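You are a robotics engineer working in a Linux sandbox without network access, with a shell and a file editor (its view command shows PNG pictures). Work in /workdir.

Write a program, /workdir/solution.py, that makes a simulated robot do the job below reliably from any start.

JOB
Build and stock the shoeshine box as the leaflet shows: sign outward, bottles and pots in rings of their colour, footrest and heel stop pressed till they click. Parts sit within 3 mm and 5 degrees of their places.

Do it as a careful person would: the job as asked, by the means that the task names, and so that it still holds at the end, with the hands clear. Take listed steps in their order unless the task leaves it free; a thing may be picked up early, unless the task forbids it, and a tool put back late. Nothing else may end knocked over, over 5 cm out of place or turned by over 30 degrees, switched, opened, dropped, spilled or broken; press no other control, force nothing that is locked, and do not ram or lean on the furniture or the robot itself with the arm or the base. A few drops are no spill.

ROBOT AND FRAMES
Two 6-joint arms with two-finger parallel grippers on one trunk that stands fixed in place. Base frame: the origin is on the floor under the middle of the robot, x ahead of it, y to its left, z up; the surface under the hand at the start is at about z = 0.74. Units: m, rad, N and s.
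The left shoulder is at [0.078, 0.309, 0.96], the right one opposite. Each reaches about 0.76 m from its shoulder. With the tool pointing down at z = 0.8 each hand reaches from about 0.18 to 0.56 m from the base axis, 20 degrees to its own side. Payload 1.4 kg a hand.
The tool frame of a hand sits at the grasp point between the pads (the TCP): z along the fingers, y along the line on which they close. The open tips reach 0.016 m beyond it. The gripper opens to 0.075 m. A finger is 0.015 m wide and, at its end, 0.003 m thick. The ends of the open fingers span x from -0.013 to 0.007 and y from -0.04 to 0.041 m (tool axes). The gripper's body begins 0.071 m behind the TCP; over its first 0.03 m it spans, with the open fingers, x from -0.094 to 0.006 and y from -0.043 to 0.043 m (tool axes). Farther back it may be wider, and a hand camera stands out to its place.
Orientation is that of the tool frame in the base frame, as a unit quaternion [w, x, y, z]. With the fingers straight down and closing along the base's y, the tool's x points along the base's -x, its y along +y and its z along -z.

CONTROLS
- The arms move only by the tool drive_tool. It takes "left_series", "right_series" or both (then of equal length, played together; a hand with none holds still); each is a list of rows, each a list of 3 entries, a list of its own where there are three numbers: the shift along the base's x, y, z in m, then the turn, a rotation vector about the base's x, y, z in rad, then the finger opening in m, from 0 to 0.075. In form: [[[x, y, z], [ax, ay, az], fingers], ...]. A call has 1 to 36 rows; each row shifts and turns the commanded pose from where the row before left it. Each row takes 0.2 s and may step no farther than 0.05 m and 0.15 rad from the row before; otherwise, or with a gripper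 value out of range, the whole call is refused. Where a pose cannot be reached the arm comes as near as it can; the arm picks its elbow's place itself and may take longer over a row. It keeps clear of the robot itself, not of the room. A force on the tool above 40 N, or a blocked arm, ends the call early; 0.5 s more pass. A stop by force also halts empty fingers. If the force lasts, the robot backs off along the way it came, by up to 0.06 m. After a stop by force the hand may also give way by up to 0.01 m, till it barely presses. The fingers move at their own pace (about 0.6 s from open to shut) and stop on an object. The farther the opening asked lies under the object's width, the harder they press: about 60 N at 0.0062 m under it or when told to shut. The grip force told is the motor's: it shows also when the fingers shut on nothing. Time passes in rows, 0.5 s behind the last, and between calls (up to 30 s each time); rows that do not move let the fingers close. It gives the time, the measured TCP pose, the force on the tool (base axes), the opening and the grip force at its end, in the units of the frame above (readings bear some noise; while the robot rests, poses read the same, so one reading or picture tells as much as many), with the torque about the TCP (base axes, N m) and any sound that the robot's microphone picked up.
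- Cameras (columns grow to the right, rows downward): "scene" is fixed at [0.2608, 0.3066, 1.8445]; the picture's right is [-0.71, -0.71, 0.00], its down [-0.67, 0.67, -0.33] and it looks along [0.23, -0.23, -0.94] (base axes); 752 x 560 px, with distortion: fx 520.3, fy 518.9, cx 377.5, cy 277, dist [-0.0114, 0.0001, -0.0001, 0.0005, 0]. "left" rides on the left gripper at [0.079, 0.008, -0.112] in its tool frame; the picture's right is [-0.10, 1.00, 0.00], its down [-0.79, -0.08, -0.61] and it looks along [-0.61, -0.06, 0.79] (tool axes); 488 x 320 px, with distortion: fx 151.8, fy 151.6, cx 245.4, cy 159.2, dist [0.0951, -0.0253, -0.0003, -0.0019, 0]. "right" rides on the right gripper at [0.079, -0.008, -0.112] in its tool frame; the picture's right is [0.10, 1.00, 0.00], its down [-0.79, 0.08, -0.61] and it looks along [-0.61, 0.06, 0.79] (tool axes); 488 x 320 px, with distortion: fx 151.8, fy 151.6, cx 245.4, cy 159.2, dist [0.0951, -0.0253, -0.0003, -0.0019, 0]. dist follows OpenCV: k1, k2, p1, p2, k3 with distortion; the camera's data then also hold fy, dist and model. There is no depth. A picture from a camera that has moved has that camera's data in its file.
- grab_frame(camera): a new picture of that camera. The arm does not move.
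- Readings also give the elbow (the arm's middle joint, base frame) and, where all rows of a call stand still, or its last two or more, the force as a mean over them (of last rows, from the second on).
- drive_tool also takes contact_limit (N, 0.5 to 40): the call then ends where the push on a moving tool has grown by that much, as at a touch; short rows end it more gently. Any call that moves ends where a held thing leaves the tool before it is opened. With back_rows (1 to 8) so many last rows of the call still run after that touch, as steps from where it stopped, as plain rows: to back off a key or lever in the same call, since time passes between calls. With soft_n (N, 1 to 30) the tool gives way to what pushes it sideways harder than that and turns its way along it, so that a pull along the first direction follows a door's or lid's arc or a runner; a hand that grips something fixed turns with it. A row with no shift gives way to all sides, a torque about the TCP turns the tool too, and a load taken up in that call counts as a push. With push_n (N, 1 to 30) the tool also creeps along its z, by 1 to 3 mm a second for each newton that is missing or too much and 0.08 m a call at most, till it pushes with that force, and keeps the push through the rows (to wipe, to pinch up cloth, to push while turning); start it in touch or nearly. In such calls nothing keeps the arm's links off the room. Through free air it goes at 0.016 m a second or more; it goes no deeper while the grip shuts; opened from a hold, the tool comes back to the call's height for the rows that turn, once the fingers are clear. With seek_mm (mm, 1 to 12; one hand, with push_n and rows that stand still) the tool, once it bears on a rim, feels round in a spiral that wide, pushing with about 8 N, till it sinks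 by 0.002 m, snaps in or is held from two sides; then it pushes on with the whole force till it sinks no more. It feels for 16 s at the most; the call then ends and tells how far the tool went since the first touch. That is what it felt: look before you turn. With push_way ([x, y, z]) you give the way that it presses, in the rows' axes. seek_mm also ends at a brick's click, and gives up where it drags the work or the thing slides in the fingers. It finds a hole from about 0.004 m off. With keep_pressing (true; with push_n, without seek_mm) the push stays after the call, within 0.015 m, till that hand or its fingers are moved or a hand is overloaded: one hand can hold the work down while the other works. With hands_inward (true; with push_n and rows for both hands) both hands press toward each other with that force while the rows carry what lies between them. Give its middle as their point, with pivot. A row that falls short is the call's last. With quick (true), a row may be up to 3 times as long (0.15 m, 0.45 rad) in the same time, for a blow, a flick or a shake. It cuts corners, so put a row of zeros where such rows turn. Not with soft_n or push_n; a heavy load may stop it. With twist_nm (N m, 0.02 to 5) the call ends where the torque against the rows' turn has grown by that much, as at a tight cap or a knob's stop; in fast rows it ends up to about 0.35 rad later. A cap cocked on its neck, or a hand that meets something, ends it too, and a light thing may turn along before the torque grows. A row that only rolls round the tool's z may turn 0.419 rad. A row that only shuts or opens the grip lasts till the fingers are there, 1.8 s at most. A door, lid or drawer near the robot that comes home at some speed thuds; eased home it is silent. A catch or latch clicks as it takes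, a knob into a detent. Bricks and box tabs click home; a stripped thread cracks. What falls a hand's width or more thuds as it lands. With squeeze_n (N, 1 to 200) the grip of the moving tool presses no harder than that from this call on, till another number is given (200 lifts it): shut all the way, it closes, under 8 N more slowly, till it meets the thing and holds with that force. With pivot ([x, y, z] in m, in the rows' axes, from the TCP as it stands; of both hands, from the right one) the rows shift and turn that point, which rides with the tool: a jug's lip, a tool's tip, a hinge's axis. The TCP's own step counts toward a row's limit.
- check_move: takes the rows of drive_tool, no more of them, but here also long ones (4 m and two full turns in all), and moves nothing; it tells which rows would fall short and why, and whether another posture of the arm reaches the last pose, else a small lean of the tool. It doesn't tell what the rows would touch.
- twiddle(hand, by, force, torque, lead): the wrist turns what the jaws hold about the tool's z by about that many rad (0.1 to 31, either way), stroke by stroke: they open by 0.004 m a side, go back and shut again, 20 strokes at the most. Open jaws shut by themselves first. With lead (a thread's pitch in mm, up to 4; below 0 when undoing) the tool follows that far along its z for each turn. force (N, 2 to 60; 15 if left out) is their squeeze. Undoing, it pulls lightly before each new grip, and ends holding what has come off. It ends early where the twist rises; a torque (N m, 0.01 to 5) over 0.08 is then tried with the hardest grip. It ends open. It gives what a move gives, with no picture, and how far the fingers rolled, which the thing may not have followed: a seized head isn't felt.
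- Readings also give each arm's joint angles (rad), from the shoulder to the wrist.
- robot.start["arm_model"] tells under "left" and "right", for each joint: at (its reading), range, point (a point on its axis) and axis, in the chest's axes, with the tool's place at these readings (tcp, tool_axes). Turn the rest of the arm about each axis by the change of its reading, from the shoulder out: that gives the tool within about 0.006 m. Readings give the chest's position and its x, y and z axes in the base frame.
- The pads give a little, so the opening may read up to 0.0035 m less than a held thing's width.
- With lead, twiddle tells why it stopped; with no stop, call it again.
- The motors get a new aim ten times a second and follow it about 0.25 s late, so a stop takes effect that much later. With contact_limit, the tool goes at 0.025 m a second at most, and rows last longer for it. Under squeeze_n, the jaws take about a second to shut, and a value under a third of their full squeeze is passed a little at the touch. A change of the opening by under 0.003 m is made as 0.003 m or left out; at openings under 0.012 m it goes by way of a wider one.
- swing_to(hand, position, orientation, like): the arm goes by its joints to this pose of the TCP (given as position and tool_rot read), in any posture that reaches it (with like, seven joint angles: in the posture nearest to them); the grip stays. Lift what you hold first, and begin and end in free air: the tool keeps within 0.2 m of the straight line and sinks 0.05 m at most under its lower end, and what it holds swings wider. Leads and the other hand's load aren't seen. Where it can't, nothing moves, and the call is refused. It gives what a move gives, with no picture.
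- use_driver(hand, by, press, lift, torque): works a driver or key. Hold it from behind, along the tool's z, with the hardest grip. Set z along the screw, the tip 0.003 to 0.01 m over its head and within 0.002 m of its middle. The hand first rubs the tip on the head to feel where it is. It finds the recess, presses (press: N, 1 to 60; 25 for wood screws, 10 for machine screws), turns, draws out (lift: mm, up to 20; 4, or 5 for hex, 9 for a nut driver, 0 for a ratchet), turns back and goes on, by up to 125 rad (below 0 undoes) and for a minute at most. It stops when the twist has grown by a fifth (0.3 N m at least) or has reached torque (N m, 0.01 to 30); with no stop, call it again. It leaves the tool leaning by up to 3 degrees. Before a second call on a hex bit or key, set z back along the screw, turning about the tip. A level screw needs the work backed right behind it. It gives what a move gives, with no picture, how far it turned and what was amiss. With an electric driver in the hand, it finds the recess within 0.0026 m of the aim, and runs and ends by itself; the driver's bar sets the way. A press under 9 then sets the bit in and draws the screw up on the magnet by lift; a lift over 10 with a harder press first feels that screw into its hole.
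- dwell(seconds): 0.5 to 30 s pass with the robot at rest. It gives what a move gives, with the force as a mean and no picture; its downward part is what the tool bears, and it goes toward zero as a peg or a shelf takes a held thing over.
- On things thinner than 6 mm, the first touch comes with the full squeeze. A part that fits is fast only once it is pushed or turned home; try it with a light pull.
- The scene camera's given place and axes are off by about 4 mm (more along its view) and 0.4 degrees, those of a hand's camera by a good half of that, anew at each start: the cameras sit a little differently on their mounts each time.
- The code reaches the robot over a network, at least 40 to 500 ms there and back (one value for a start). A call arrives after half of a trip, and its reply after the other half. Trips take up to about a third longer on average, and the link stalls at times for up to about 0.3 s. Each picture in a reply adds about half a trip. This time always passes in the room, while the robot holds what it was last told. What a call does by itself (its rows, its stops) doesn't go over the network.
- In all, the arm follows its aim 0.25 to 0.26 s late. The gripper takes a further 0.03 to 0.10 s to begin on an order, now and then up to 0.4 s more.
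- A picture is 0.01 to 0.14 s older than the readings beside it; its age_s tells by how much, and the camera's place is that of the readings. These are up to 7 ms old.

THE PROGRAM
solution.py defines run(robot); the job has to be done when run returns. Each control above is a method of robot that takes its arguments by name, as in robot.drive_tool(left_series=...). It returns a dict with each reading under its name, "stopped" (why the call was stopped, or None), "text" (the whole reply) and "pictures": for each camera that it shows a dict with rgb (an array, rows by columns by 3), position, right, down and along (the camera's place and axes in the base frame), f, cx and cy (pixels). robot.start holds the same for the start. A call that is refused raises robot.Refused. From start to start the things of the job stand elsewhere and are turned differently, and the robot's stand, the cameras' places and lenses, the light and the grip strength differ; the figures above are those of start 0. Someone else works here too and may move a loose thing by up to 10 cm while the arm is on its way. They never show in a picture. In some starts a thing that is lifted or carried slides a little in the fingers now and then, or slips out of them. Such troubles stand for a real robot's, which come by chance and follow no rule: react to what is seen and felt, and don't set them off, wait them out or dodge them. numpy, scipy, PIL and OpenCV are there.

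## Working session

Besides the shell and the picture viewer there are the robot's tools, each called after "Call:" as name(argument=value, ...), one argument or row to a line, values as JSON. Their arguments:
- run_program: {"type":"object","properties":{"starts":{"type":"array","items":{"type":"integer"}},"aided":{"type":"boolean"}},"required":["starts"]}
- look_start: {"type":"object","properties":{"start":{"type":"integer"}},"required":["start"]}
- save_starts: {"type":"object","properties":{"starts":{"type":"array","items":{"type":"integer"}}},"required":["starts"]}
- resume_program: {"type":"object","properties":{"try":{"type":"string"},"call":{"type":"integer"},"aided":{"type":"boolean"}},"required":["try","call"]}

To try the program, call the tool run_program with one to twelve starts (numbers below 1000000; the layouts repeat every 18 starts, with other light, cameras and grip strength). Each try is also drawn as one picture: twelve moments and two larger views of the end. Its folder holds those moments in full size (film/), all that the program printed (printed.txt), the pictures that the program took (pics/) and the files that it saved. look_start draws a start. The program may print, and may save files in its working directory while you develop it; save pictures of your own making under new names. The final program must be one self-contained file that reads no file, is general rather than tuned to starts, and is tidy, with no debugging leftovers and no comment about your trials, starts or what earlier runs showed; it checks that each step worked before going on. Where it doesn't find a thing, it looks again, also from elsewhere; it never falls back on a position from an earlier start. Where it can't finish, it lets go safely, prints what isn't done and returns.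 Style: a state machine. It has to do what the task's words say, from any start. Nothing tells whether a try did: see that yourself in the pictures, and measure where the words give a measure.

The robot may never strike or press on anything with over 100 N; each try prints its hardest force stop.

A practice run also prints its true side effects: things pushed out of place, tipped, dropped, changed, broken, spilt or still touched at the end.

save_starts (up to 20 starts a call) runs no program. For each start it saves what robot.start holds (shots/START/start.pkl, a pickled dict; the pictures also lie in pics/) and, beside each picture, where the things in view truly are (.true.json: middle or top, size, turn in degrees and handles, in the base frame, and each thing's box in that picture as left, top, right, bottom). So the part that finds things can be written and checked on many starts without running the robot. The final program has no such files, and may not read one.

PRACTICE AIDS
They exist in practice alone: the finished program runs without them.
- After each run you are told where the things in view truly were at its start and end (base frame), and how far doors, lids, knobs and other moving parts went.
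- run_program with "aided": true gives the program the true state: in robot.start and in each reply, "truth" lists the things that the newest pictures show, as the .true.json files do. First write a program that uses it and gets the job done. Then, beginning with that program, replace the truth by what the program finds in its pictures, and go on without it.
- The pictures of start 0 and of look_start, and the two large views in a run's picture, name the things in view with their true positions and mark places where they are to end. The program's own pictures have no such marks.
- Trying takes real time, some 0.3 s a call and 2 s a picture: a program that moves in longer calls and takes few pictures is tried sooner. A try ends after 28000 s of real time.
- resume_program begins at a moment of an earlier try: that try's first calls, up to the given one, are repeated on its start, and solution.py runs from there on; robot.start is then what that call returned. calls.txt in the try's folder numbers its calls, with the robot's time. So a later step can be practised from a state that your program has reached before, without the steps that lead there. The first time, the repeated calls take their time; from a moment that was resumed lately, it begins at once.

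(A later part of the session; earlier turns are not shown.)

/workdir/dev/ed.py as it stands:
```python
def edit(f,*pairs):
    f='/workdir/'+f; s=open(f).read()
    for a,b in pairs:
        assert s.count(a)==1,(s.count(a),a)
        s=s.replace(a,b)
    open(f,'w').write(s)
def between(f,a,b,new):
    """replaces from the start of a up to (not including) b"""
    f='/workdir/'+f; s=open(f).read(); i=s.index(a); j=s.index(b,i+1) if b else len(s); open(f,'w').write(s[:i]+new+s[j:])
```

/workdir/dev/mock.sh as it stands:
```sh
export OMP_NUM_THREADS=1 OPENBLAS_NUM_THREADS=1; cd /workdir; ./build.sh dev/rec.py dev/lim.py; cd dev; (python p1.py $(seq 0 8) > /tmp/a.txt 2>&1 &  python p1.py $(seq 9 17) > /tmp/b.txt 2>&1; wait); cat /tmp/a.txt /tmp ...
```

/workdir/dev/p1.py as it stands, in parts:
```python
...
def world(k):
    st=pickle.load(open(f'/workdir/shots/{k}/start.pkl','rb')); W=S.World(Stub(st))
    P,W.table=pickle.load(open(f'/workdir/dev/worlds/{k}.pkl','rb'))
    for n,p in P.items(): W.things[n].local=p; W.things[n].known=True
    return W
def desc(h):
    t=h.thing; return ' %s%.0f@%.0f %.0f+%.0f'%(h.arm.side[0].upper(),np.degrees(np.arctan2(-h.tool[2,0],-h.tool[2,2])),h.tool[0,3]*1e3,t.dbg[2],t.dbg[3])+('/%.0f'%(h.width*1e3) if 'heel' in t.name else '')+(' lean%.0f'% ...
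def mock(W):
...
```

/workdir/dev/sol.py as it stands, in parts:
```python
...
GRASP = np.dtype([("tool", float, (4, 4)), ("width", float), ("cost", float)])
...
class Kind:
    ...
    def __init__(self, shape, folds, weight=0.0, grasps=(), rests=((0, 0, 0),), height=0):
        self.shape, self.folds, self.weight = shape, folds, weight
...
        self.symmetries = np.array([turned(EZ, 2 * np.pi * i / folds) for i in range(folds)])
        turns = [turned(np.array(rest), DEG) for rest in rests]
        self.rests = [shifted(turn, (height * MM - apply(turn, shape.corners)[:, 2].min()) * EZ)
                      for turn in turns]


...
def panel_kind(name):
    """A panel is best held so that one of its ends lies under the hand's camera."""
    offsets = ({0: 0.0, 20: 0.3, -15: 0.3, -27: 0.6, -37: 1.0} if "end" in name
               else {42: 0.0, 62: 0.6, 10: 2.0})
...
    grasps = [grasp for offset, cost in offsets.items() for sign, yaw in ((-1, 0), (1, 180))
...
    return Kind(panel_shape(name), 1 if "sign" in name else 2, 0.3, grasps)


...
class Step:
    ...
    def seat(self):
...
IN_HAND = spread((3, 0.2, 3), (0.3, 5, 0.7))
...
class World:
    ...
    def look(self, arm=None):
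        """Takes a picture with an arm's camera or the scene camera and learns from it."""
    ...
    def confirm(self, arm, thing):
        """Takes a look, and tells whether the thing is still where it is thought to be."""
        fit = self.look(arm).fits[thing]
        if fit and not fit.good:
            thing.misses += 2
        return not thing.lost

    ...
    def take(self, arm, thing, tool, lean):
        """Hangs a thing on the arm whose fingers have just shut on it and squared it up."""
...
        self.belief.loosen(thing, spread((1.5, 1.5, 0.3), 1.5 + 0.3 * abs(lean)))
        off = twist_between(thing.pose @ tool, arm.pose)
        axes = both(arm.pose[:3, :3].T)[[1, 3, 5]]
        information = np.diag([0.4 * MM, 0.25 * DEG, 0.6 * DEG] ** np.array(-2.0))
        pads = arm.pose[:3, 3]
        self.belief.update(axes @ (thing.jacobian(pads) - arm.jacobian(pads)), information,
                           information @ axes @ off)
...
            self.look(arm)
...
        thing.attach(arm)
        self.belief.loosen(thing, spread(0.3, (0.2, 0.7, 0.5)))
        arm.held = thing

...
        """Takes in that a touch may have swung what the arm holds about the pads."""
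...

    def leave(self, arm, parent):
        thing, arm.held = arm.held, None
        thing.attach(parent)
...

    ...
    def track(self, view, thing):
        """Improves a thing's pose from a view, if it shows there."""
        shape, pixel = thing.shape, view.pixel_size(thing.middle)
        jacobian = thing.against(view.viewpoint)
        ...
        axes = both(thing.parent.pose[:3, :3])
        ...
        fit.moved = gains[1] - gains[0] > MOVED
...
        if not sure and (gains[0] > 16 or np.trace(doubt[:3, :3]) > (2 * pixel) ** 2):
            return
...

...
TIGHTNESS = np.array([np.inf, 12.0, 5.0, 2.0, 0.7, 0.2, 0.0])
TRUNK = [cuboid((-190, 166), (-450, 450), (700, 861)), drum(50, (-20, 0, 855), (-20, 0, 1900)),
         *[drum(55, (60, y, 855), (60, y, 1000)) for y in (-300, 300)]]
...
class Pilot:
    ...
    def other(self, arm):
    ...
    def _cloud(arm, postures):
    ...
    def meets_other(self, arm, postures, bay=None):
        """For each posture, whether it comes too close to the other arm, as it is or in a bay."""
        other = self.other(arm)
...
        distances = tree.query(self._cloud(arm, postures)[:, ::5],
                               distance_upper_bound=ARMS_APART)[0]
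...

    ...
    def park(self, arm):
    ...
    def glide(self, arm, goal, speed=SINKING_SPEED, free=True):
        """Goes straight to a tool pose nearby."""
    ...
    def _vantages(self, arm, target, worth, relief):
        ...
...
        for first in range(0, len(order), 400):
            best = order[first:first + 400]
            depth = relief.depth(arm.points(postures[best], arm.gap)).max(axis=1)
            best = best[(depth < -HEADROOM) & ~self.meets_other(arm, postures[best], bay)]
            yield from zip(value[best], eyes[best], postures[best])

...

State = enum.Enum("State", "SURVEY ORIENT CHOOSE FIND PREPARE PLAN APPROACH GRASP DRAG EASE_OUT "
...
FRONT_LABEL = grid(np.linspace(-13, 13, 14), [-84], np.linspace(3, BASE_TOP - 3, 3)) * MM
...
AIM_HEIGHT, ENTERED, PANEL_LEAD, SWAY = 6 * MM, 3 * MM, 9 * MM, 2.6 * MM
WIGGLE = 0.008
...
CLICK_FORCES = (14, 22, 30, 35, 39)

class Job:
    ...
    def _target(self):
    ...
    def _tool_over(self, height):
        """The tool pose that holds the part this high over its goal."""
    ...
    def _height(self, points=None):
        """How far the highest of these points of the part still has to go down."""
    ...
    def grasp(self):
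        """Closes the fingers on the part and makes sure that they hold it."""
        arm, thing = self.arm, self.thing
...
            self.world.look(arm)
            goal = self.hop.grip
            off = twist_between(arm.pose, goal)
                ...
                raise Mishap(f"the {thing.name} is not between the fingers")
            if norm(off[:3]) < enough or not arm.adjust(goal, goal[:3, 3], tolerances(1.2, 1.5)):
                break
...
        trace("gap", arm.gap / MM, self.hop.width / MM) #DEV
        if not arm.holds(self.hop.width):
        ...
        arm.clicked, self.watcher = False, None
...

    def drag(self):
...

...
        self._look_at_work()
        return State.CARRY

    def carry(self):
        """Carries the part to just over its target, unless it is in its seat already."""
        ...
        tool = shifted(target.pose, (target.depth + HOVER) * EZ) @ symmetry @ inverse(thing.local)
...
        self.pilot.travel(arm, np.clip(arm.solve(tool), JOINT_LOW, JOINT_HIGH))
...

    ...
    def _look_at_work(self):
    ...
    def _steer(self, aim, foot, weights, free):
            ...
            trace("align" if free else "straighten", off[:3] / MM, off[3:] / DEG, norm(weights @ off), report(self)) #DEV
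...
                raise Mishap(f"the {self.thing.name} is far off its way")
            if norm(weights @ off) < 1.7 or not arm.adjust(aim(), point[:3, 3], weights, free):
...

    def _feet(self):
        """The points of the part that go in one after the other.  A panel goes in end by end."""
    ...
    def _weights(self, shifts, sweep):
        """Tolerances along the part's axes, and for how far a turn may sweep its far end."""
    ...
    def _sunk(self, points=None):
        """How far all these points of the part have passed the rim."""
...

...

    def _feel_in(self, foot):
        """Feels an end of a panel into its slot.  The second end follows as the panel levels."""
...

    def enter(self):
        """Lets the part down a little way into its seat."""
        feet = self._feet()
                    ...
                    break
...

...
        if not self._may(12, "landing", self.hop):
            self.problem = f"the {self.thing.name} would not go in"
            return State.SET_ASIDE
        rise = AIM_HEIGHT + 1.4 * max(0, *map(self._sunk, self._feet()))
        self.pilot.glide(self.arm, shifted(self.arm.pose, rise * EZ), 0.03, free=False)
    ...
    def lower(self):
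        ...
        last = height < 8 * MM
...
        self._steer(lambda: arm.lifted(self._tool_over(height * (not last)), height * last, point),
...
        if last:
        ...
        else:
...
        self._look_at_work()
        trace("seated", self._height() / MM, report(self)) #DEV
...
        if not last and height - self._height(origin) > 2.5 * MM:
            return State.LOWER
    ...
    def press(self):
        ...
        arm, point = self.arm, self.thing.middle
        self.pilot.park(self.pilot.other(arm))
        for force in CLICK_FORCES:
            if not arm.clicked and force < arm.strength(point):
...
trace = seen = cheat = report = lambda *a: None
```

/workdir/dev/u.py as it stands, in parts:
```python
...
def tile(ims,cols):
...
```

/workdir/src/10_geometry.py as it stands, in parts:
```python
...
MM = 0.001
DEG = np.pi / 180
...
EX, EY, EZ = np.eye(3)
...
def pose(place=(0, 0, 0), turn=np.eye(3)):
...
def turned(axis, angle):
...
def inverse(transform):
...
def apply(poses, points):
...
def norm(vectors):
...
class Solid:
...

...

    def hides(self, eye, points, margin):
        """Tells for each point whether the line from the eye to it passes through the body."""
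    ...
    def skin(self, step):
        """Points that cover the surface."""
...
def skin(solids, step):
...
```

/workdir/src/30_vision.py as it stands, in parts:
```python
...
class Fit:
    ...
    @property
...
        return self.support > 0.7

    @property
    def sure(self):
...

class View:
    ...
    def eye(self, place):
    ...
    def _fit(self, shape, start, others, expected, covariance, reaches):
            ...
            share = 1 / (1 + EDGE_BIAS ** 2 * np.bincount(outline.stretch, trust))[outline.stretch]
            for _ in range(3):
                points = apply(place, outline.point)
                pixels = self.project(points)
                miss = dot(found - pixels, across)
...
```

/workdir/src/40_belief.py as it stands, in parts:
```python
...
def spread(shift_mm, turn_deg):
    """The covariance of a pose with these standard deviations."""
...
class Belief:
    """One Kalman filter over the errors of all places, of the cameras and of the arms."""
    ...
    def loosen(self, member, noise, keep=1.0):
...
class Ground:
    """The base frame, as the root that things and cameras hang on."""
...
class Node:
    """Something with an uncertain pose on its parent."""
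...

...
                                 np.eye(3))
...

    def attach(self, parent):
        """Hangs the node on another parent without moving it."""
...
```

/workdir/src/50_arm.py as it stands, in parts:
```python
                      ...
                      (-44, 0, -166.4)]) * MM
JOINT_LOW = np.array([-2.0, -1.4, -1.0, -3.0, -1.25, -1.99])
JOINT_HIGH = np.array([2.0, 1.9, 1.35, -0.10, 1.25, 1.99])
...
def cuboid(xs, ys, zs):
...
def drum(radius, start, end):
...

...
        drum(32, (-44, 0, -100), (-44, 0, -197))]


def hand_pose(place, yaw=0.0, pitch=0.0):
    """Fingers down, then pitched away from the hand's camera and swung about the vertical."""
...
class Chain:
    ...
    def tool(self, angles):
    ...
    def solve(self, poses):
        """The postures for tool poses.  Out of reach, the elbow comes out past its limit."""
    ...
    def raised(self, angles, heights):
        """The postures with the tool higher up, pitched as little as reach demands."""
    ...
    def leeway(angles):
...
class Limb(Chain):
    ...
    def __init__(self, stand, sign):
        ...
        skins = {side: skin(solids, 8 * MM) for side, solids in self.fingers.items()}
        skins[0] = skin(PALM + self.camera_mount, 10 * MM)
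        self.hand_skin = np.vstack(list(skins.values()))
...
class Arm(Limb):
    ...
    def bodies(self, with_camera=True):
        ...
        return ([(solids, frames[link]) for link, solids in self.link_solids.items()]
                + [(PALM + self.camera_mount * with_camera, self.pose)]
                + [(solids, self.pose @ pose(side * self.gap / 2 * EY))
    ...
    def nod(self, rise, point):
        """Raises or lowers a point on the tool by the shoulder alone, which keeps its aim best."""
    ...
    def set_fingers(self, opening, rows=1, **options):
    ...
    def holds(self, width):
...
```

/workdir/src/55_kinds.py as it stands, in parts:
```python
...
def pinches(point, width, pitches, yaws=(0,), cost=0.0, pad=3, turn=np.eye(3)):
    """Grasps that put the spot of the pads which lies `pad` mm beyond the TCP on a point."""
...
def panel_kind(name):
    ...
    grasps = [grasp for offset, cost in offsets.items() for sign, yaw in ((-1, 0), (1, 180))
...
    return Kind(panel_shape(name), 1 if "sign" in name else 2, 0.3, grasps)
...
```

```bash
cd /workdir/dev && export OMP_NUM_THREADS=1 OPENBLAS_NUM_THREADS=1; cat > e2.py <<'E'
from ed import *
edit('src/10_geometry.py',('''    def hides(self, eye, points, margin):''','''    def holds_any(self, points, margin):
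        return (points @ self.planes[:, :3].T + self.planes[:, 3] < margin).all(axis=1).any()

    def hides(self, eye, points, margin):'''))
edit('src/40_belief.py',('''    def attach(self, parent):''','''    def shake(self, point, covariance):
        """Adds doubt of shifts along the parent's axes, and of turns about a point."""
        lever = np.eye(6)
        lever[:3, 3:] = np.cross(self.local[:3, 3] - apply(inverse(self.parent.pose), point),
                                 np.eye(3))
        self.belief.loosen(self, lever @ covariance @ lever.T)

    def attach(self, parent):'''))
edit('src/50_arm.py',('-1.4, -1.13,','-1.4, -1.0,'),
('''        self.palm = [cuboid((-93, 6), (-51, 51), (-78, -67)),
                     cuboid((-93, 0), (-40, 40), (-106, -78)),
                     drum(32, (-44, 0, -100), (-44, 0, -197))]
''',''),
('''def hand_pose(place''','''PALM = [cuboid((-93, 6), (-51, 51), (-78, -67)), cuboid((-93, 0), (-40, 40), (-106, -78)),
        drum(32, (-44, 0, -100), (-44, 0, -197))]


def hand_pose(place'''),
('skin(self.palm +','skin(PALM +'),('[(self.palm +','[(PALM +'),
('return abs(self.gap - width) < min(5 * MM, 0.7 * width)','return 0.75 * width - 2 * MM < self.gap < width + 5 * MM'))
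edit('src/55_kinds.py',('''        self.grasps = np.array(list(grasps), GRASP)
''','''        self.grasps = np.array([grasp for grasp in grasps if not PALM[0].holds_any(
            apply(inverse(grasp[0]), shape.skin), 3 * MM)], GRASP)
'''),
('''               else {42: 0.0, 62: 0.6, 10: 2.0})
''','''               else {42: 0.0, 62: 0.6, 10: 2.0})
    pitches = (*range(-30, 51, 10), 56)
'''),
('''6, range(-30, 51, 10), [yaw], cost)]''','''6, pitches, [yaw], cost)]'''))
edit('src/60_world.py',
('''        self.look(arm)
        thing.attach(arm)
''','''        if not lean:
            self.look(arm)
        thing.hints = [resting]
        thing.attach(arm)
'''),
('''        thing.local = thing.local @ turned(EX, lean * DEG)
''','''        resting, thing.local = thing.pose, thing.local @ turned(EX, lean * DEG)
'''),
('''    def jolt(self, arm):''','''    def jolt(self, arm, degrees=2.5):'''),
('''        swing = np.r_[np.cross(EY, arm.held.local[:3, 3]), EY] * 2.5 * DEG
        self.belief.loosen(arm.held, np.outer(swing, swing))
''','''        arm.held.shake(arm.pose[:3, 3], spread(0, degrees * EY))
'''),
('''        self.belief.loosen(thing, spread((0.7, 0.7, 1.5), 1.5))''','''        thing.shake(thing.middle, spread((0.7, 0.7, 1.5), 1.5))'''),
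('''        if not fit.sure and (gains[0]''','''        sure = fit.sure or fit.sharp and thing.parent in self.arms
        if not sure and (gains[0]'''))
edit('src/30_vision.py',('''    def sure(self):
        return self.support > 0.7 and self.fill > 0.5''','''    def sharp(self):
        return self.support > 0.7

    @property
    def sure(self):
        return self.sharp and self.fill > 0.5'''))
edit('src/70_planner.py',('cuboid((-190, 160), (-450, 450), (700, 855))','cuboid((-190, 166), (-450, 450), (700, 861))'))
edit('src/80_pilot.py',('''        tree = KDTree(self._cloud(other, other.posture if bay is None else bay)[::3])
''','''        tree = KDTree(self._cloud(other, other.posture if bay is None else bay).reshape(-1, 3)[::3])
'''),
('''        for first in range(0, len(order), 400):''','''        other = self.other(arm)
        bay = other.raised(np.tile(other.posture, (5, 1)), np.arange(-40, 121, 40) * MM)
        for first in range(0, len(order), 400):'''),
('~self.meets_other(arm, postures[best])]','~self.meets_other(arm, postures[best], bay)]'))
edit('src/90_job.py',
('''"SURVEY ORIENT CHOOSE FIND PREPARE PLAN APPROACH GRASP DRAG CARRY ALIGN "
                           "ENTER LOWER PRESS SET_ASIDE RELEASE CHECK RECOVER REVIEW FINISH END")''',
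'''"SURVEY ORIENT CHOOSE FIND PREPARE PLAN APPROACH GRASP DRAG EASE_OUT "
                           "CARRY ALIGN ENTER BACK_OUT LOWER PRESS SET_ASIDE RELEASE CHECK "
                           "RECOVER REVIEW FINISH END")'''),
('''WIGGLE = 0.008
''','''WIGGLE = 0.008
WEDGING_LEAN, LIGHT_SQUEEZE, FULL_SQUEEZE = 8, 5, 200
'''),
('''        for _ in range(3):
            self.world.look(arm)
            goal = self.hop.grip''','''        for enough in np.array([2, 2, 2.5, 12]) * MM:
            self.world.look(arm)
            goal = self.hop.grip'''),
('''            if norm(off[:3]) < 2 * MM or not arm.adjust''','''            if norm(off[:3]) < enough or not arm.adjust'''),
('''        arm.set_fingers(0)
        trace("gap"''','''        wedges = abs(self.hop.lean) > WEDGING_LEAN
        arm.set_fingers(0, squeeze_n=LIGHT_SQUEEZE if wedges else FULL_SQUEEZE)
        trace("gap"'''),
('''        return State.DRAG if thing is self.frame else State.CARRY
''','''        return State.DRAG if thing is self.frame else State.EASE_OUT if wedges else State.CARRY
'''),
('''    def carry(self):''','''    def ease_out(self):
        """Lifts a part that a firm, leaning grip would wedge in its rack, and then holds it fast."""
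        self.arm.nod(50 * MM, np.zeros(3))
        self.arm.set_fingers(0, squeeze_n=FULL_SQUEEZE)
        self.thing.shake(self.arm.pose[:3, 3], IN_HAND)
        self._look_at_work()
        return State.CARRY

    def carry(self):'''),
('''        self.watcher, thing.hints = None, [target.pose]''','''        self.watcher, thing.hints[1:] = None, [target.pose]'''),
('''            if norm(off[:3]) > 30 * MM:
''','''            if norm(off[:3]) > 30 * MM or arm.leeway(arm.solve(aim())) < -0.08:
'''),
('''    def _feel_in(self, foot):''','''    def _is_in(self):
        return self._sunk() > min(ENTERED, self._target().depth / 2)

    def _feel_in(self, foot):'''),
('''into its seat, or else lifts it off again."""''','''into its seat."""'''),
('''        if self._sunk() > min(ENTERED, self._target().depth / 2):
            return State.LOWER
''','''        return State.LOWER if self._is_in() else State.BACK_OUT

    def back_out(self):
        """Lifts a part off the rim on which it has landed."""
'''),
('map(self._sunk, feet))','map(self._sunk, self._feet()))'),
('''play = 3 if not self.hop.final else 0.8 if last else 1.5''','''play = 3 if not self.hop.final else 0.65 if last else 1.3'''),
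('''                    origin, self._weights((play, play, 3), 3), free=False)''','''                    1.5 * self.thing.shape.middle, self._weights((play, play, 3), 3), free=False)'''),
('''            self.pilot.glide(arm, self._tool_over(max(height - 40 * MM, 3 * MM)), 0.04, free=False)
''','''            stage = np.clip(2 * self._sunk(), 12 * MM, 40 * MM)
            self.pilot.glide(arm, self._tool_over(max(height - stage, 3 * MM)), 0.04, free=False)
'''),
('''        if not last and height - self._height(origin) > 2.5 * MM:''','''        if self.hop.final and not self._is_in():
            return State.BACK_OUT
        if not last and height - self._height(origin) > 2.5 * MM:'''),
('''        for force in CLICK_FORCES:''','''        self.pilot.park(self.pilot.other(arm))
        for force in CLICK_FORCES:'''),
('''            arm.set_fingers(0)
            if arm.holds''','''            arm.set_fingers(0, squeeze_n=FULL_SQUEEZE)
            if arm.holds'''))
E
python e2.py && cat > a1.py <<'E'
import sol as S, numpy as np
g=S.Ground(S.Belief()); n=S.Node(g,S.pose((0.1,0,0.05)),S.spread(0,0)); n.shake(np.zeros(3),S.spread(0,S.EY/S.DEG))
sw=np.r_[np.cross(S.EY,n.local[:3,3]),S.EY]; print(np.allclose(g.belief.covariance,np.outer(sw,sw)))
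E
bash mock.sh; python a1.py
```

```text
0  11s
1  14s
2 bruh L50@-22 4+4 15s
3  11s
4 lonl L50@12 9+4 9s
5 early heel stop L115@-12 1+1/40|lonl L40@44 38+2|blat R40@-2 0+1 L20@-1 0+0 19s
6  10s
7  13s
8  12s
9 end1 L50@22 4+3 15s
10  15s
11 lonl L-0@42 2+0 L56@64 1+3 R40@-64 2+3|end1 L10@1 0+0 L56@22 1+1 18s
12 early heel stop R-50@-10 3+1/40 10s
13 early heel stop L159@-10 2+1/24|end1 L-0@0 0+0 L50@22 1+3 14s
14  12s
15 early heel stop R-70@-12 1+1/40|sigl NONE [ 1. inf] [inf inf]|end1 L10@1 0+0 L56@22 1+1|deck NONE [ 0. inf] [inf inf]|bruh R50@22 2+6|foot L-0@0 0+0 R50@-6 1+2 16s
16 end1 L30@-1 1+0 R-0@27 1+1 12s
17  14s
True
```

```bash
cd /workdir/dev && export OMP_NUM_THREADS=1 OPENBLAS_NUM_THREADS=1; python - <<'E'
from ed import *
edit('dev/p1.py',('W.things[n].local=p;','W.things[n].local=W.things[n].home=p;'),("+(' lean%.0f'%np.degrees(h.tool[2,1]) if 0.02<abs(h.tool[2,1])<.5 else '')","+(' lean%d'%h.lean if h.lean else '')"))
edit('src/55_kinds.py',('''    pitches = (*range(-30, 51, 10), 56)
''',''),('''              for grasp in pinches((sign * offset, 0, 32), 6, pitches, [yaw], cost)]''','''              for pitches, steep in ((range(-30, 51, 10), 0), ([56], 2))
              for grasp in pinches((sign * offset, 0, 32), 6, pitches, [yaw], cost + steep)]'''))
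E
bash mock.sh | grep -v "^[0-9]*  [0-9]*s"
```

```text
2 bruh L50@-22 4+4 lean-4 15s
4 drag [-0.04  0.    0.  ] R-0@118 0+0 9s
5 early heel stop L115@-12 1+1/40|lonl L40@44 38+2 lean11|blat R40@-2 0+1 L20@-1 0+0 20s
9 end1 L50@22 4+3 16s
11 drag [-0.04  0.    0.17] R-0@118 0+0 14s
12 early heel stop R-50@-10 3+1/40 9s
13 early heel stop L159@-10 2+1/24|end1 L-0@0 0+0 L50@22 1+3 14s
15 drag [-0.04  0.    0.17] L-0@118 0+0|early footrest L-0@0 2+1|end1 L-0@0 0+0 L50@22 1+3 19s
16 end1 L30@-1 1+0 R-0@27 1+1 13s
```

Call:
run_program(
  starts=[5,7,8,9,10,11,12,14,16,17,22,23],
  aided=true,
)

```text
start 5: the program ran to its end; ended at 552 s after 227 calls; force stops 0; side effects: none; picture: runs/025_start5/film.png
truly, at the start (base frame, m): box frame middle [0.486, 0.185, 0.811], turned -84.0 degrees; sign panel middle [0.555, 0.485, 0.765], turned -90.0 degrees; long panel middle [0.635, 0.485, 0.765], turned -90.0 degrees; end panel middle [0.595, 0.56, 0.765], turned -90.0 degrees; end panel middle [0.595, 0.41, 0.765], turned -90.0 degrees; brown dye bottle middle [0.488, -0.174, 0.787], turned -83.0 degrees; black dye bottle middle [0.629, 0.023, 0.787], turned 47.0 degrees; white dye bottle middle [0.577, 0.007, 0.787], turned 90.0 degrees; round dauber middle [0.379, -0.026, 0.788], turned 107.0 degrees; round dauber middle [0.505, 0.006, 0.788], turned -64.0 degrees; black cream pot middle [0.652, -0.249, 0.777], turned 15.0 degrees; red cream pot middle [0.425, -0.172, 0.777], turned 134.0 degrees; brown cream pot middle [0.419, -0.244, 0.777], turned 156.0 degrees; well deck middle [0.405, 0.485, 0.76], turned -90.0 degrees; buffing brush middle [0.524, -0.109, 0.755], turned -8.0 degrees; pillar middle [0.316, -0.006, 0.775], turned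 -107.0 degrees
truly, at the end (base frame, m): box frame middle [0.486, 0.185, 0.811], turned -84.0 degrees; sign panel middle [0.416, 0.179, 0.773], turned -84.0 degrees; long panel middle [0.672, 0.495, 0.769], turned 155.0 degrees; end panel middle [0.593, 0.563, 0.765], turned -91.0 degrees; end panel middle [0.597, 0.41, 0.765], turned -90.0 degrees; brown dye bottle middle [0.488, -0.174, 0.787], turned -83.0 degrees; black dye bottle middle [0.629, 0.023, 0.787], turned 47.0 degrees; white dye bottle middle [0.577, 0.007, 0.787], turned 90.0 degrees; round dauber middle [0.379, -0.026, 0.788], turned 107.0 degrees; round dauber middle [0.505, 0.006, 0.788], turned -64.0 degrees; black cream pot middle [0.652, -0.249, 0.777], turned 15.0 degrees; red cream pot middle [0.425, -0.172, 0.777], turned 134.0 degrees; brown cream pot middle [0.419, -0.244, 0.777], turned 156.0 degrees; well deck middle [0.405, 0.485, 0.76], turned -90.0 degrees; buffing brush middle [0.524, -0.109, 0.755], turned -8.0 degrees; pillar middle [0.316, -0.006, 0.775], turned -107.0 degrees
Not done: long panel, end panel 1, end panel 2, deck, red pot, black pot, brown pot, brown bottle, black bottle, white bottle, dauber 1, dauber 2, brush, pillar 1, pillar 2, footrest, heel stop (stopped in row 22 (left hand): the held thing left the tool; the commanded pose is now the measured one).
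calls 227 real 894 cpu 209

start 7: the program ran to its end; ended at 1447 s after 789 calls; force stops 0; side effects: none; picture: runs/025_start7/film.png
truly, at the start (base frame, m): box frame middle [0.435, 0.195, 0.811], turned -87.0 degrees; sign panel middle [0.505, 0.485, 0.765], turned -90.0 degrees; long panel middle [0.585, 0.485, 0.765], turned -90.0 degrees; end panel middle [0.545, 0.56, 0.765], turned -90.0 degrees; end panel middle [0.545, 0.41, 0.765], turned -90.0 degrees; brown dye bottle middle [0.327, -0.08, 0.787], turned 159.0 degrees; black dye bottle middle [0.589, -0.285, 0.787], turned 41.0 degrees; white dye bottle middle [0.606, -0.018, 0.787], turned 103.0 degrees; round dauber middle [0.419, -0.075, 0.788], turned 132.0 degrees; round dauber middle [0.345, -0.158, 0.788], turned -170.0 degrees; black cream pot middle [0.604, 0.086, 0.777], turned 6.0 degrees; red cream pot middle [0.36, -0.011, 0.777], turned 87.0 degrees; brown cream pot middle [0.249, -0.119, 0.777], turned 84.0 degrees; well deck middle [0.355, 0.485, 0.76], turned -90.0 degrees; buffing brush middle [0.441, -0.208, 0.755], turned 129.0 degrees; pillar middle [0.623, 0.211, 0.775], turned 132.0 degrees
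truly, at the end (base frame, m): box frame middle [0.434, 0.195, 0.811], turned -87.0 degrees; sign panel middle [0.364, 0.192, 0.773], turned -87.0 degrees; end panel middle [0.439, 0.078, 0.773], turned 3.0 degrees; end panel middle [0.428, 0.313, 0.773], turned 3.0 degrees; brown dye bottle middle [0.383, 0.275, 0.799], turned 131.0 degrees; black dye bottle middle [0.385, 0.23, 0.799], turned 99.0 degrees; white dye bottle middle [0.389, 0.183, 0.799], turned 132.0 degrees; round dauber middle [0.391, 0.14, 0.8], turned 147.0 degrees; round dauber middle [0.391, 0.103, 0.8], turned -178.0 degrees; black cream pot middle [0.475, 0.259, 0.789], turned -3.0 degrees; red cream pot middle [0.477, 0.198, 0.789], turned 162.0 degrees; brown cream pot middle [0.481, 0.136, 0.789], turned -126.0 degrees; well deck middle [0.434, 0.196, 0.798], turned -87.0 degrees; buffing brush middle [0.433, 0.196, 0.812], turned 92.0 degrees; pillar middle [0.43, 0.28, 0.837], turned -149.0 degrees; pillar middle [0.437, 0.11, 0.837], turned 173.0 degrees
The box is built and stocked.
calls 789 real 2220 cpu 276

start 8: the program ran to its end; ended at 1303 s after 667 calls; force stops 0; side effects: none; picture: runs/025_start8/film.png
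truly, at the start (base frame, m): box frame middle [0.44, 0.074, 0.811], turned -172.0 degrees; sign panel middle [0.455, 0.335, 0.765], turned -90.0 degrees; long panel middle [0.535, 0.335, 0.765], turned -90.0 degrees; end panel middle [0.495, 0.41, 0.765], turned -90.0 degrees; end panel middle [0.495, 0.26, 0.765], turned -90.0 degrees; brown dye bottle middle [0.432, -0.35, 0.787], turned 45.0 degrees; black dye bottle middle [0.291, -0.152, 0.787], turned -91.0 degrees; white dye bottle middle [0.33, -0.06, 0.787], turned 82.0 degrees; round dauber middle [0.301, -0.217, 0.788], turned 0.0 degrees; round dauber middle [0.593, -0.354, 0.788], turned 50.0 degrees; black cream pot middle [0.389, -0.198, 0.777], turned 129.0 degrees; red cream pot middle [0.627, -0.265, 0.777], turned -115.0 degrees; brown cream pot middle [0.38, -0.436, 0.777], turned 39.0 degrees; well deck middle [0.305, 0.335, 0.76], turned -90.0 degrees; buffing brush middle [0.289, -0.376, 0.755], turned 81.0 degrees; pillar middle [0.492, -0.215, 0.775], turned 179.0 degrees
truly, at the end (base frame, m): box frame middle [0.44, 0.074, 0.811], turned -172.0 degrees; sign panel middle [0.43, 0.143, 0.773], turned -172.0 degrees; long panel middle [0.449, 0.005, 0.773], turned -172.0 degrees; end panel middle [0.323, 0.058, 0.773], turned -82.0 degrees; brown dye bottle middle [0.515, 0.129, 0.799], turned 69.0 degrees; black dye bottle middle [0.468, 0.124, 0.799], turned -19.0 degrees; white dye bottle middle [0.425, 0.117, 0.799], turned 135.0 degrees; round dauber middle [0.379, 0.11, 0.8], turned 10.0 degrees; round dauber middle [0.341, 0.105, 0.8], turned 65.0 degrees; black cream pot middle [0.507, 0.037, 0.789], turned 139.0 degrees; red cream pot middle [0.445, 0.03, 0.789], turned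 -92.0 degrees; brown cream pot middle [0.385, 0.021, 0.789], turned 38.0 degrees; well deck middle [0.44, 0.073, 0.798], turned -172.0 degrees; buffing brush middle [0.439, 0.073, 0.812], turned -172.0 degrees; pillar middle [0.356, 0.062, 0.837], turned -131.0 degrees; pillar middle [0.524, 0.085, 0.837], turned 153.0 degrees
The box is built and stocked.
calls 667 real 2044 cpu 201

start 9: the program ran to its end; ended at 1341 s after 725 calls; force stops 0; side effects: none; picture: runs/025_start9/film.png
truly, at the start (base frame, m): box frame middle [0.454, 0.083, 0.811], turned 83.0 degrees; sign panel middle [0.455, 0.385, 0.765], turned -90.0 degrees; long panel middle [0.535, 0.385, 0.765], turned -90.0 degrees; end panel middle [0.495, 0.46, 0.765], turned -90.0 degrees; end panel middle [0.495, 0.31, 0.765], turned -90.0 degrees; brown dye bottle middle [0.323, -0.22, 0.787], turned 14.0 degrees; black dye bottle middle [0.258, -0.157, 0.787], turned 37.0 degrees; white dye bottle middle [0.3, -0.084, 0.787], turned 146.0 degrees; round dauber middle [0.228, -0.061, 0.788], turned -116.0 degrees; round dauber middle [0.502, -0.311, 0.788], turned 59.0 degrees; black cream pot middle [0.384, -0.28, 0.777], turned -113.0 degrees; red cream pot middle [0.469, -0.115, 0.777], turned 27.0 degrees; brown cream pot middle [0.676, -0.339, 0.777], turned 32.0 degrees; well deck middle [0.305, 0.385, 0.76], turned -90.0 degrees; buffing brush middle [0.306, -0.398, 0.755], turned -42.0 degrees; pillar middle [0.626, -0.214, 0.775], turned -80.0 degrees
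truly, at the end (base frame, m): box frame middle [0.431, 0.048, 0.811], turned 103.0 degrees; long panel middle [0.362, 0.033, 0.773], turned 103.0 degrees; end panel middle [0.457, -0.068, 0.773], turned -167.0 degrees; brown dye bottle middle [0.494, -0.023, 0.799], turned -8.0 degrees; black dye bottle middle [0.484, 0.024, 0.799], turned 44.0 degrees; white dye bottle middle [0.473, 0.066, 0.799], turned 121.0 degrees; round dauber middle [0.462, 0.109, 0.8], turned -106.0 degrees; round dauber middle [0.454, 0.146, 0.8], turned 150.0 degrees; black cream pot middle [0.401, -0.023, 0.789], turned -2.0 degrees; red cream pot middle [0.389, 0.038, 0.789], turned -52.0 degrees; brown cream pot middle [0.374, 0.098, 0.789], turned 86.0 degrees; well deck middle [0.431, 0.047, 0.798], turned 103.0 degrees; buffing brush middle [0.43, 0.046, 0.812], turned 102.0 degrees; pillar middle [0.412, 0.13, 0.837], turned -33.0 degrees; pillar middle [0.451, -0.036, 0.837], turned -87.0 degrees; footrest middle [0.431, 0.049, 0.881], turned 103.0 degrees
The box is built and stocked.
calls 725 real 2114 cpu 241

start 10: the program ran to its end; ended at 1379 s after 701 calls; force stops 0; side effects: none; picture: runs/025_start10/film.png
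truly, at the start (base frame, m): box frame middle [0.384, 0.013, 0.811], turned -85.0 degrees; sign panel middle [0.455, 0.335, 0.765], turned -90.0 degrees; long panel middle [0.535, 0.335, 0.765], turned -90.0 degrees; end panel middle [0.495, 0.41, 0.765], turned -90.0 degrees; end panel middle [0.495, 0.26, 0.765], turned -90.0 degrees; brown dye bottle middle [0.298, -0.342, 0.787], turned 94.0 degrees; black dye bottle middle [0.519, -0.125, 0.787], turned -71.0 degrees; white dye bottle middle [0.374, -0.239, 0.787], turned -92.0 degrees; round dauber middle [0.365, -0.17, 0.788], turned -75.0 degrees; round dauber middle [0.577, 0.093, 0.788], turned -96.0 degrees; black cream pot middle [0.429, -0.348, 0.777], turned -102.0 degrees; red cream pot middle [0.436, -0.182, 0.777], turned 175.0 degrees; brown cream pot middle [0.342, -0.416, 0.777], turned 114.0 degrees; well deck middle [0.305, 0.335, 0.76], turned -90.0 degrees; buffing brush middle [0.23, -0.184, 0.755], turned 122.0 degrees; pillar middle [0.236, -0.275, 0.775], turned 114.0 degrees
truly, at the end (base frame, m): box frame middle [0.383, 0.013, 0.811], turned -85.0 degrees; sign panel middle [0.313, 0.008, 0.773], turned -85.0 degrees; end panel middle [0.393, -0.104, 0.773], turned 5.0 degrees; brown dye bottle middle [0.33, 0.089, 0.799], turned 107.0 degrees; black dye bottle middle [0.334, 0.044, 0.799], turned 7.0 degrees; white dye bottle middle [0.338, -0.001, 0.799], turned -93.0 degrees; round dauber middle [0.342, -0.046, 0.8], turned -60.0 degrees; round dauber middle [0.344, -0.082, 0.8], turned -125.0 degrees; black cream pot middle [0.421, 0.079, 0.789], turned -102.0 degrees; red cream pot middle [0.427, 0.017, 0.789], turned -163.0 degrees; brown cream pot middle [0.432, -0.044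, 0.789], turned -164.0 degrees; well deck middle [0.383, 0.013, 0.798], turned -85.0 degrees; buffing brush middle [0.381, 0.011, 0.812], turned 95.0 degrees; pillar middle [0.39, -0.072, 0.837], turned 123.0 degrees; pillar middle [0.376, 0.097, 0.837], turned 17.0 degrees; footrest middle [0.383, 0.011, 0.881], turned -85.0 degrees
The box is built and stocked.
calls 701 real 2176 cpu 276

start 11: the program ran to its end; ended at 1582 s after 770 calls; force stops 0; side effects: none; picture: runs/025_start11/film.png
truly, at the start (base frame, m): box frame middle [0.521, 0.035, 0.811], turned -99.0 degrees; sign panel middle [0.505, 0.335, 0.765], turned -90.0 degrees; long panel middle [0.585, 0.335, 0.765], turned -90.0 degrees; end panel middle [0.545, 0.41, 0.765], turned -90.0 degrees; end panel middle [0.545, 0.26, 0.765], turned -90.0 degrees; brown dye bottle middle [0.28, -0.183, 0.787], turned -94.0 degrees; black dye bottle middle [0.291, -0.266, 0.787], turned 93.0 degrees; white dye bottle middle [0.627, -0.28, 0.787], turned 169.0 degrees; round dauber middle [0.362, 0.056, 0.788], turned 115.0 degrees; round dauber middle [0.376, -0.246, 0.788], turned -154.0 degrees; black cream pot middle [0.609, -0.157, 0.777], turned -124.0 degrees; red cream pot middle [0.737, -0.292, 0.777], turned 98.0 degrees; brown cream pot middle [0.35, -0.128, 0.777], turned 17.0 degrees; well deck middle [0.355, 0.335, 0.76], turned -90.0 degrees; buffing brush middle [0.312, -0.436, 0.755], turned -59.0 degrees; pillar middle [0.436, -0.198, 0.775], turned 60.0 degrees
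truly, at the end (base frame, m): box frame middle [0.52, 0.036, 0.811], turned -99.0 degrees; sign panel middle [0.451, 0.047, 0.773], turned -99.0 degrees; end panel middle [0.501, -0.08, 0.773], turned 171.0 degrees; brown dye bottle middle [0.487, 0.123, 0.799], turned -69.0 degrees; black dye bottle middle [0.48, 0.078, 0.799], turned 151.0 degrees; white dye bottle middle [0.472, 0.033, 0.799], turned -136.0 degrees; round dauber middle [0.465, -0.01, 0.8], turned 107.0 degrees; round dauber middle [0.459, -0.049, 0.8], turned -107.0 degrees; black cream pot middle [0.573, 0.09, 0.789], turned -51.0 degrees; red cream pot middle [0.562, 0.029, 0.789], turned 70.0 degrees; brown cream pot middle [0.553, -0.032, 0.789], turned -14.0 degrees; well deck middle [0.52, 0.036, 0.798], turned -99.0 degrees; buffing brush middle [0.519, 0.034, 0.812], turned 81.0 degrees; pillar middle [0.534, 0.12, 0.837], turned 90.0 degrees; pillar middle [0.507, -0.048, 0.837], turned 31.0 degrees; footrest middle [0.52, 0.034, 0.881], turned -99.0 degrees
The box is built and stocked.
calls 770 real 2328 cpu 265

start 12: the program ran to its end; ended at 1489 s after 684 calls; force stops 0; side effects: none; picture: runs/025_start12/film.png
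truly, at the start (base frame, m): box frame middle [0.455, 0.028, 0.811], turned -88.0 degrees; sign panel middle [0.505, 0.335, 0.765], turned -90.0 degrees; long panel middle [0.585, 0.335, 0.765], turned -90.0 degrees; end panel middle [0.545, 0.41, 0.765], turned -90.0 degrees; end panel middle [0.545, 0.26, 0.765], turned -90.0 degrees; brown dye bottle middle [0.631, -0.172, 0.787], turned 123.0 degrees; black dye bottle middle [0.547, -0.217, 0.787], turned -68.0 degrees; white dye bottle middle [0.508, -0.455, 0.787], turned -131.0 degrees; round dauber middle [0.426, -0.236, 0.788], turned 48.0 degrees; round dauber middle [0.463, -0.157, 0.788], turned 117.0 degrees; black cream pot middle [0.428, -0.314, 0.777], turned 145.0 degrees; red cream pot middle [0.284, -0.266, 0.777], turned -106.0 degrees; brown cream pot middle [0.709, -0.33, 0.777], turned 157.0 degrees; well deck middle [0.355, 0.335, 0.76], turned -90.0 degrees; buffing brush middle [0.33, -0.378, 0.755], turned -29.0 degrees; pillar middle [0.614, 0.054, 0.775], turned 131.0 degrees
truly, at the end (base frame, m): box frame middle [0.454, 0.028, 0.811], turned -88.0 degrees; sign panel middle [0.384, 0.026, 0.773], turned -88.0 degrees; end panel middle [0.458, -0.09, 0.773], turned -178.0 degrees; end panel middle [0.45, 0.146, 0.773], turned 2.0 degrees; brown dye bottle middle [0.405, 0.109, 0.799], turned 155.0 degrees; black dye bottle middle [0.406, 0.063, 0.799], turned 0.0 degrees; white dye bottle middle [0.408, 0.015, 0.799], turned -14.0 degrees; round dauber middle [0.408, -0.027, 0.8], turned 117.0 degrees; round dauber middle [0.409, -0.065, 0.8], turned -160.0 degrees; black cream pot middle [0.495, 0.092, 0.789], turned -127.0 degrees; red cream pot middle [0.497, 0.03, 0.789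], turned -128.0 degrees; brown cream pot middle [0.5, -0.032, 0.789], turned 124.0 degrees; well deck middle [0.453, 0.028, 0.798], turned -88.0 degrees; buffing brush middle [0.455, 0.028, 0.812], turned 93.0 degrees; pillar middle [0.457, -0.056, 0.837], turned 133.0 degrees; pillar middle [0.451, 0.113, 0.837], turned -22.0 degrees
The box is built and stocked.
calls 684 real 2249 cpu 232

start 14: the program ran to its end; ended at 1701 s after 790 calls; force stops 0; side effects: none; picture: runs/025_start14/film.png
truly, at the start (base frame, m): box frame middle [0.414, 0.027, 0.811], turned -100.0 degrees; sign panel middle [0.455, 0.335, 0.765], turned -90.0 degrees; long panel middle [0.535, 0.335, 0.765], turned -90.0 degrees; end panel middle [0.495, 0.41, 0.765], turned -90.0 degrees; end panel middle [0.495, 0.26, 0.765], turned -90.0 degrees; brown dye bottle middle [0.366, -0.224, 0.787], turned -170.0 degrees; black dye bottle middle [0.209, -0.318, 0.787], turned 180.0 degrees; white dye bottle middle [0.584, -0.176, 0.787], turned 28.0 degrees; round dauber middle [0.475, -0.19, 0.788], turned -168.0 degrees; round dauber middle [0.42, -0.187, 0.788], turned 49.0 degrees; black cream pot middle [0.565, 0.099, 0.777], turned -102.0 degrees; red cream pot middle [0.376, -0.32, 0.777], turned -166.0 degrees; brown cream pot middle [0.455, -0.363, 0.777], turned 70.0 degrees; well deck middle [0.305, 0.335, 0.76], turned -90.0 degrees; buffing brush middle [0.244, -0.154, 0.755], turned -132.0 degrees; pillar middle [0.556, -0.395, 0.775], turned -81.0 degrees
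truly, at the end (base frame, m): box frame middle [0.414, 0.027, 0.811], turned -100.0 degrees; sign panel middle [0.344, 0.04, 0.773], turned -100.0 degrees; end panel middle [0.434, 0.143, 0.773], turned 170.0 degrees; end panel middle [0.393, -0.089, 0.773], turned -10.0 degrees; brown dye bottle middle [0.382, 0.115, 0.799], turned -61.0 degrees; black dye bottle middle [0.374, 0.07, 0.799], turned 112.0 degrees; white dye bottle middle [0.367, 0.024, 0.799], turned 66.0 degrees; round dauber middle [0.359, -0.017, 0.8], turned -6.0 degrees; round dauber middle [0.352, -0.057, 0.8], turned 68.0 degrees; black cream pot middle [0.466, 0.081, 0.789], turned -94.0 degrees; red cream pot middle [0.456, 0.019, 0.789], turned -150.0 degrees; brown cream pot middle [0.446, -0.042, 0.789], turned 119.0 degrees; well deck middle [0.413, 0.027, 0.798], turned -100.0 degrees; buffing brush middle [0.413, 0.026, 0.812], turned -100.0 degrees; pillar middle [0.399, -0.057, 0.837], turned 10.0 degrees; pillar middle [0.429, 0.111, 0.837], turned -30.0 degrees
The box is built and stocked.
calls 790 real 2459 cpu 283

start 16: the program ran to its end; ended at 1387 s after 598 calls; force stops 0; side effects: none; picture: runs/025_start16/film.png
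truly, at the start (base frame, m): box frame middle [0.423, -0.02, 0.811], turned 99.0 degrees; sign panel middle [0.455, 0.285, 0.765], turned -90.0 degrees; long panel middle [0.535, 0.285, 0.765], turned -90.0 degrees; end panel middle [0.495, 0.36, 0.765], turned -90.0 degrees; end panel middle [0.495, 0.21, 0.765], turned -90.0 degrees; brown dye bottle middle [0.267, -0.269, 0.787], turned -2.0 degrees; black dye bottle middle [0.275, -0.366, 0.787], turned -32.0 degrees; white dye bottle middle [0.572, -0.273, 0.787], turned -37.0 degrees; round dauber middle [0.439, -0.32, 0.788], turned -106.0 degrees; round dauber middle [0.667, -0.386, 0.788], turned 156.0 degrees; black cream pot middle [0.388, -0.266, 0.777], turned 7.0 degrees; red cream pot middle [0.422, -0.485, 0.777], turned 64.0 degrees; brown cream pot middle [0.413, -0.405, 0.777], turned -6.0 degrees; well deck middle [0.305, 0.285, 0.76], turned -90.0 degrees; buffing brush middle [0.342, -0.359, 0.755], turned -92.0 degrees; pillar middle [0.453, -0.22, 0.775], turned 177.0 degrees
truly, at the end (base frame, m): box frame middle [0.423, -0.02, 0.811], turned 99.0 degrees; long panel middle [0.353, -0.03, 0.773], turned -81.0 degrees; end panel middle [0.404, 0.097, 0.773], turned -171.0 degrees; end panel middle [0.44, -0.137, 0.773], turned -171.0 degrees; brown dye bottle middle [0.481, -0.094, 0.799], turned -20.0 degrees; black dye bottle middle [0.474, -0.048, 0.799], turned 34.0 degrees; white dye bottle middle [0.467, -0.003, 0.799], turned 52.0 degrees; round dauber middle [0.458, 0.039, 0.8], turned -69.0 degrees; round dauber middle [0.453, 0.077, 0.8], turned -92.0 degrees; black cream pot middle [0.388, -0.088, 0.789], turned 152.0 degrees; red cream pot middle [0.38, -0.026, 0.789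], turned 160.0 degrees; brown cream pot middle [0.369, 0.035, 0.789], turned 33.0 degrees; well deck middle [0.422, -0.02, 0.798], turned 99.0 degrees; buffing brush middle [0.422, -0.021, 0.812], turned 101.0 degrees; pillar middle [0.435, -0.104, 0.837], turned -165.0 degrees; pillar middle [0.409, 0.064, 0.837], turned 167.0 degrees
Not done: footrest, heel stop (the footrest is out of reach).
calls 598 real 1933 cpu 194

start 17: the program ran to its end; ended at 1215 s after 562 calls; force stops 0; side effects: none; picture: runs/025_start17/film.png
truly, at the start (base frame, m): box frame middle [0.39, 0.105, 0.811], turned -94.0 degrees; sign panel middle [0.455, 0.435, 0.765], turned -90.0 degrees; long panel middle [0.535, 0.435, 0.765], turned -90.0 degrees; end panel middle [0.495, 0.51, 0.765], turned -90.0 degrees; end panel middle [0.495, 0.36, 0.765], turned -90.0 degrees; brown dye bottle middle [0.303, -0.07, 0.787], turned 20.0 degrees; black dye bottle middle [0.529, -0.132, 0.787], turned -167.0 degrees; white dye bottle middle [0.293, -0.13, 0.787], turned 27.0 degrees; round dauber middle [0.531, 0.069, 0.788], turned 143.0 degrees; round dauber middle [0.362, -0.202, 0.788], turned -18.0 degrees; black cream pot middle [0.612, -0.143, 0.777], turned -87.0 degrees; red cream pot middle [0.557, 0.174, 0.777], turned 69.0 degrees; brown cream pot middle [0.299, -0.216, 0.777], turned -42.0 degrees; well deck middle [0.305, 0.435, 0.76], turned -90.0 degrees; buffing brush middle [0.421, -0.288, 0.755], turned 0.0 degrees; pillar middle [0.424, -0.369, 0.775], turned -145.0 degrees
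truly, at the end (base frame, m): box frame middle [0.39, 0.106, 0.811], turned -94.0 degrees; sign panel middle [0.32, 0.11, 0.773], turned -94.0 degrees; end panel middle [0.382, -0.012, 0.773], turned 176.0 degrees; end panel middle [0.399, 0.223, 0.773], turned 176.0 degrees; brown dye bottle middle [0.349, 0.191, 0.799], turned 59.0 degrees; black dye bottle middle [0.348, 0.145, 0.799], turned -144.0 degrees; white dye bottle middle [0.343, 0.1, 0.799], turned 52.0 degrees; round dauber middle [0.531, 0.069, 0.788], turned 143.0 degrees; round dauber middle [0.362, -0.202, 0.788], turned -18.0 degrees; black cream pot middle [0.437, 0.164, 0.789], turned -7.0 degrees; red cream pot middle [0.433, 0.103, 0.789], turned 46.0 degrees; brown cream pot middle [0.428, 0.041, 0.789], turned -18.0 degrees; well deck middle [0.39, 0.106, 0.798], turned -94.0 degrees; buffing brush middle [0.421, -0.288, 0.755], turned 0.0 degrees; pillar middle [0.424, -0.369, 0.775], turned -145.0 degrees; pillar middle [0.21, -0.079, 0.775], turned 145.0 degrees
Not done: black bottle, dauber 1, dauber 2, brush, pillar 1, pillar 2, footrest, heel stop (the black bottle is not between the fingers).
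calls 562 real 1822 cpu 240

start 22: the program ran to its end; ended at 1337 s after 768 calls; force stops 0; side effects: none; picture: runs/025_start22/film.png
truly, at the start (base frame, m): box frame middle [0.495, 0.078, 0.811], turned -95.0 degrees; sign panel middle [0.505, 0.385, 0.765], turned -90.0 degrees; long panel middle [0.585, 0.385, 0.765], turned -90.0 degrees; end panel middle [0.545, 0.46, 0.765], turned -90.0 degrees; end panel middle [0.545, 0.31, 0.765], turned -90.0 degrees; brown dye bottle middle [0.338, -0.212, 0.787], turned 97.0 degrees; black dye bottle middle [0.322, -0.267, 0.787], turned -154.0 degrees; white dye bottle middle [0.281, -0.167, 0.787], turned 153.0 degrees; round dauber middle [0.584, -0.357, 0.788], turned -3.0 degrees; round dauber middle [0.387, -0.228, 0.788], turned -110.0 degrees; black cream pot middle [0.602, -0.201, 0.777], turned -130.0 degrees; red cream pot middle [0.503, -0.124, 0.777], turned 114.0 degrees; brown cream pot middle [0.53, -0.4, 0.777], turned 173.0 degrees; well deck middle [0.355, 0.385, 0.76], turned -90.0 degrees; buffing brush middle [0.418, -0.345, 0.755], turned -6.0 degrees; pillar middle [0.635, 0.244, 0.775], turned -20.0 degrees
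truly, at the end (base frame, m): box frame middle [0.497, 0.078, 0.811], turned -95.0 degrees; sign panel middle [0.427, 0.085, 0.773], turned -96.0 degrees; end panel middle [0.485, -0.039, 0.773], turned 175.0 degrees; end panel middle [0.507, 0.195, 0.773], turned 175.0 degrees; brown dye bottle middle [0.458, 0.163, 0.799], turned 170.0 degrees; black dye bottle middle [0.454, 0.118, 0.799], turned -103.0 degrees; white dye bottle middle [0.451, 0.071, 0.799], turned -125.0 degrees; round dauber middle [0.442, -0.01, 0.8], turned 0.0 degrees; round dauber middle [0.445, 0.027, 0.8], turned -48.0 degrees; black cream pot middle [0.546, 0.134, 0.789], turned -96.0 degrees; red cream pot middle [0.54, 0.073, 0.789], turned 143.0 degrees; brown cream pot middle [0.534, 0.012, 0.789], turned -158.0 degrees; well deck middle [0.496, 0.077, 0.798], turned -96.0 degrees; buffing brush middle [0.495, 0.077, 0.812], turned 84.0 degrees; pillar middle [0.505, 0.163, 0.837], turned -32.0 degrees; pillar middle [0.488, -0.007, 0.837], turned 72.0 degrees
The box is built and stocked.
calls 768 real 2102 cpu 233

start 23: the program ran to its end; ended at 333 s after 149 calls; force stops 0; side effects: none; picture: runs/025_start23/film.png
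truly, at the start (base frame, m): box frame middle [0.486, 0.185, 0.811], turned -84.0 degrees; sign panel middle [0.555, 0.485, 0.765], turned -90.0 degrees; long panel middle [0.635, 0.485, 0.765], turned -90.0 degrees; end panel middle [0.595, 0.56, 0.765], turned -90.0 degrees; end panel middle [0.595, 0.41, 0.765], turned -90.0 degrees; brown dye bottle middle [0.488, -0.174, 0.787], turned -83.0 degrees; black dye bottle middle [0.629, 0.023, 0.787], turned 47.0 degrees; white dye bottle middle [0.577, 0.007, 0.787], turned 90.0 degrees; round dauber middle [0.379, -0.026, 0.788], turned 107.0 degrees; round dauber middle [0.505, 0.006, 0.788], turned -64.0 degrees; black cream pot middle [0.652, -0.249, 0.777], turned 15.0 degrees; red cream pot middle [0.425, -0.172, 0.777], turned 134.0 degrees; brown cream pot middle [0.419, -0.244, 0.777], turned 156.0 degrees; well deck middle [0.405, 0.485, 0.76], turned -90.0 degrees; buffing brush middle [0.524, -0.109, 0.755], turned -8.0 degrees; pillar middle [0.316, -0.006, 0.775], turned -107.0 degrees
truly, at the end (base frame, m): box frame middle [0.486, 0.185, 0.811], turned -84.0 degrees; sign panel middle [0.416, 0.179, 0.773], turned -84.0 degrees; long panel middle [0.629, 0.483, 0.759], turned -95.0 degrees; end panel middle [0.595, 0.56, 0.765], turned -90.0 degrees; end panel middle [0.595, 0.41, 0.765], turned -92.0 degrees; brown dye bottle middle [0.488, -0.174, 0.787], turned -83.0 degrees; black dye bottle middle [0.629, 0.023, 0.787], turned 47.0 degrees; white dye bottle middle [0.577, 0.007, 0.787], turned 90.0 degrees; round dauber middle [0.379, -0.026, 0.788], turned 107.0 degrees; round dauber middle [0.505, 0.006, 0.788], turned -64.0 degrees; black cream pot middle [0.652, -0.249, 0.777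], turned 15.0 degrees; red cream pot middle [0.425, -0.172, 0.777], turned 134.0 degrees; brown cream pot middle [0.419, -0.244, 0.777], turned 156.0 degrees; well deck middle [0.405, 0.485, 0.76], turned -90.0 degrees; buffing brush middle [0.524, -0.109, 0.755], turned -8.0 degrees; pillar middle [0.316, -0.006, 0.775], turned -107.0 degrees
Not done: long panel, end panel 1, end panel 2, deck, red pot, black pot, brown pot, brown bottle, black bottle, white bottle, dauber 1, dauber 2, brush, pillar 1, pillar 2, footrest, heel stop (the long panel is out of reach).
calls 149 real 619 cpu 116
```

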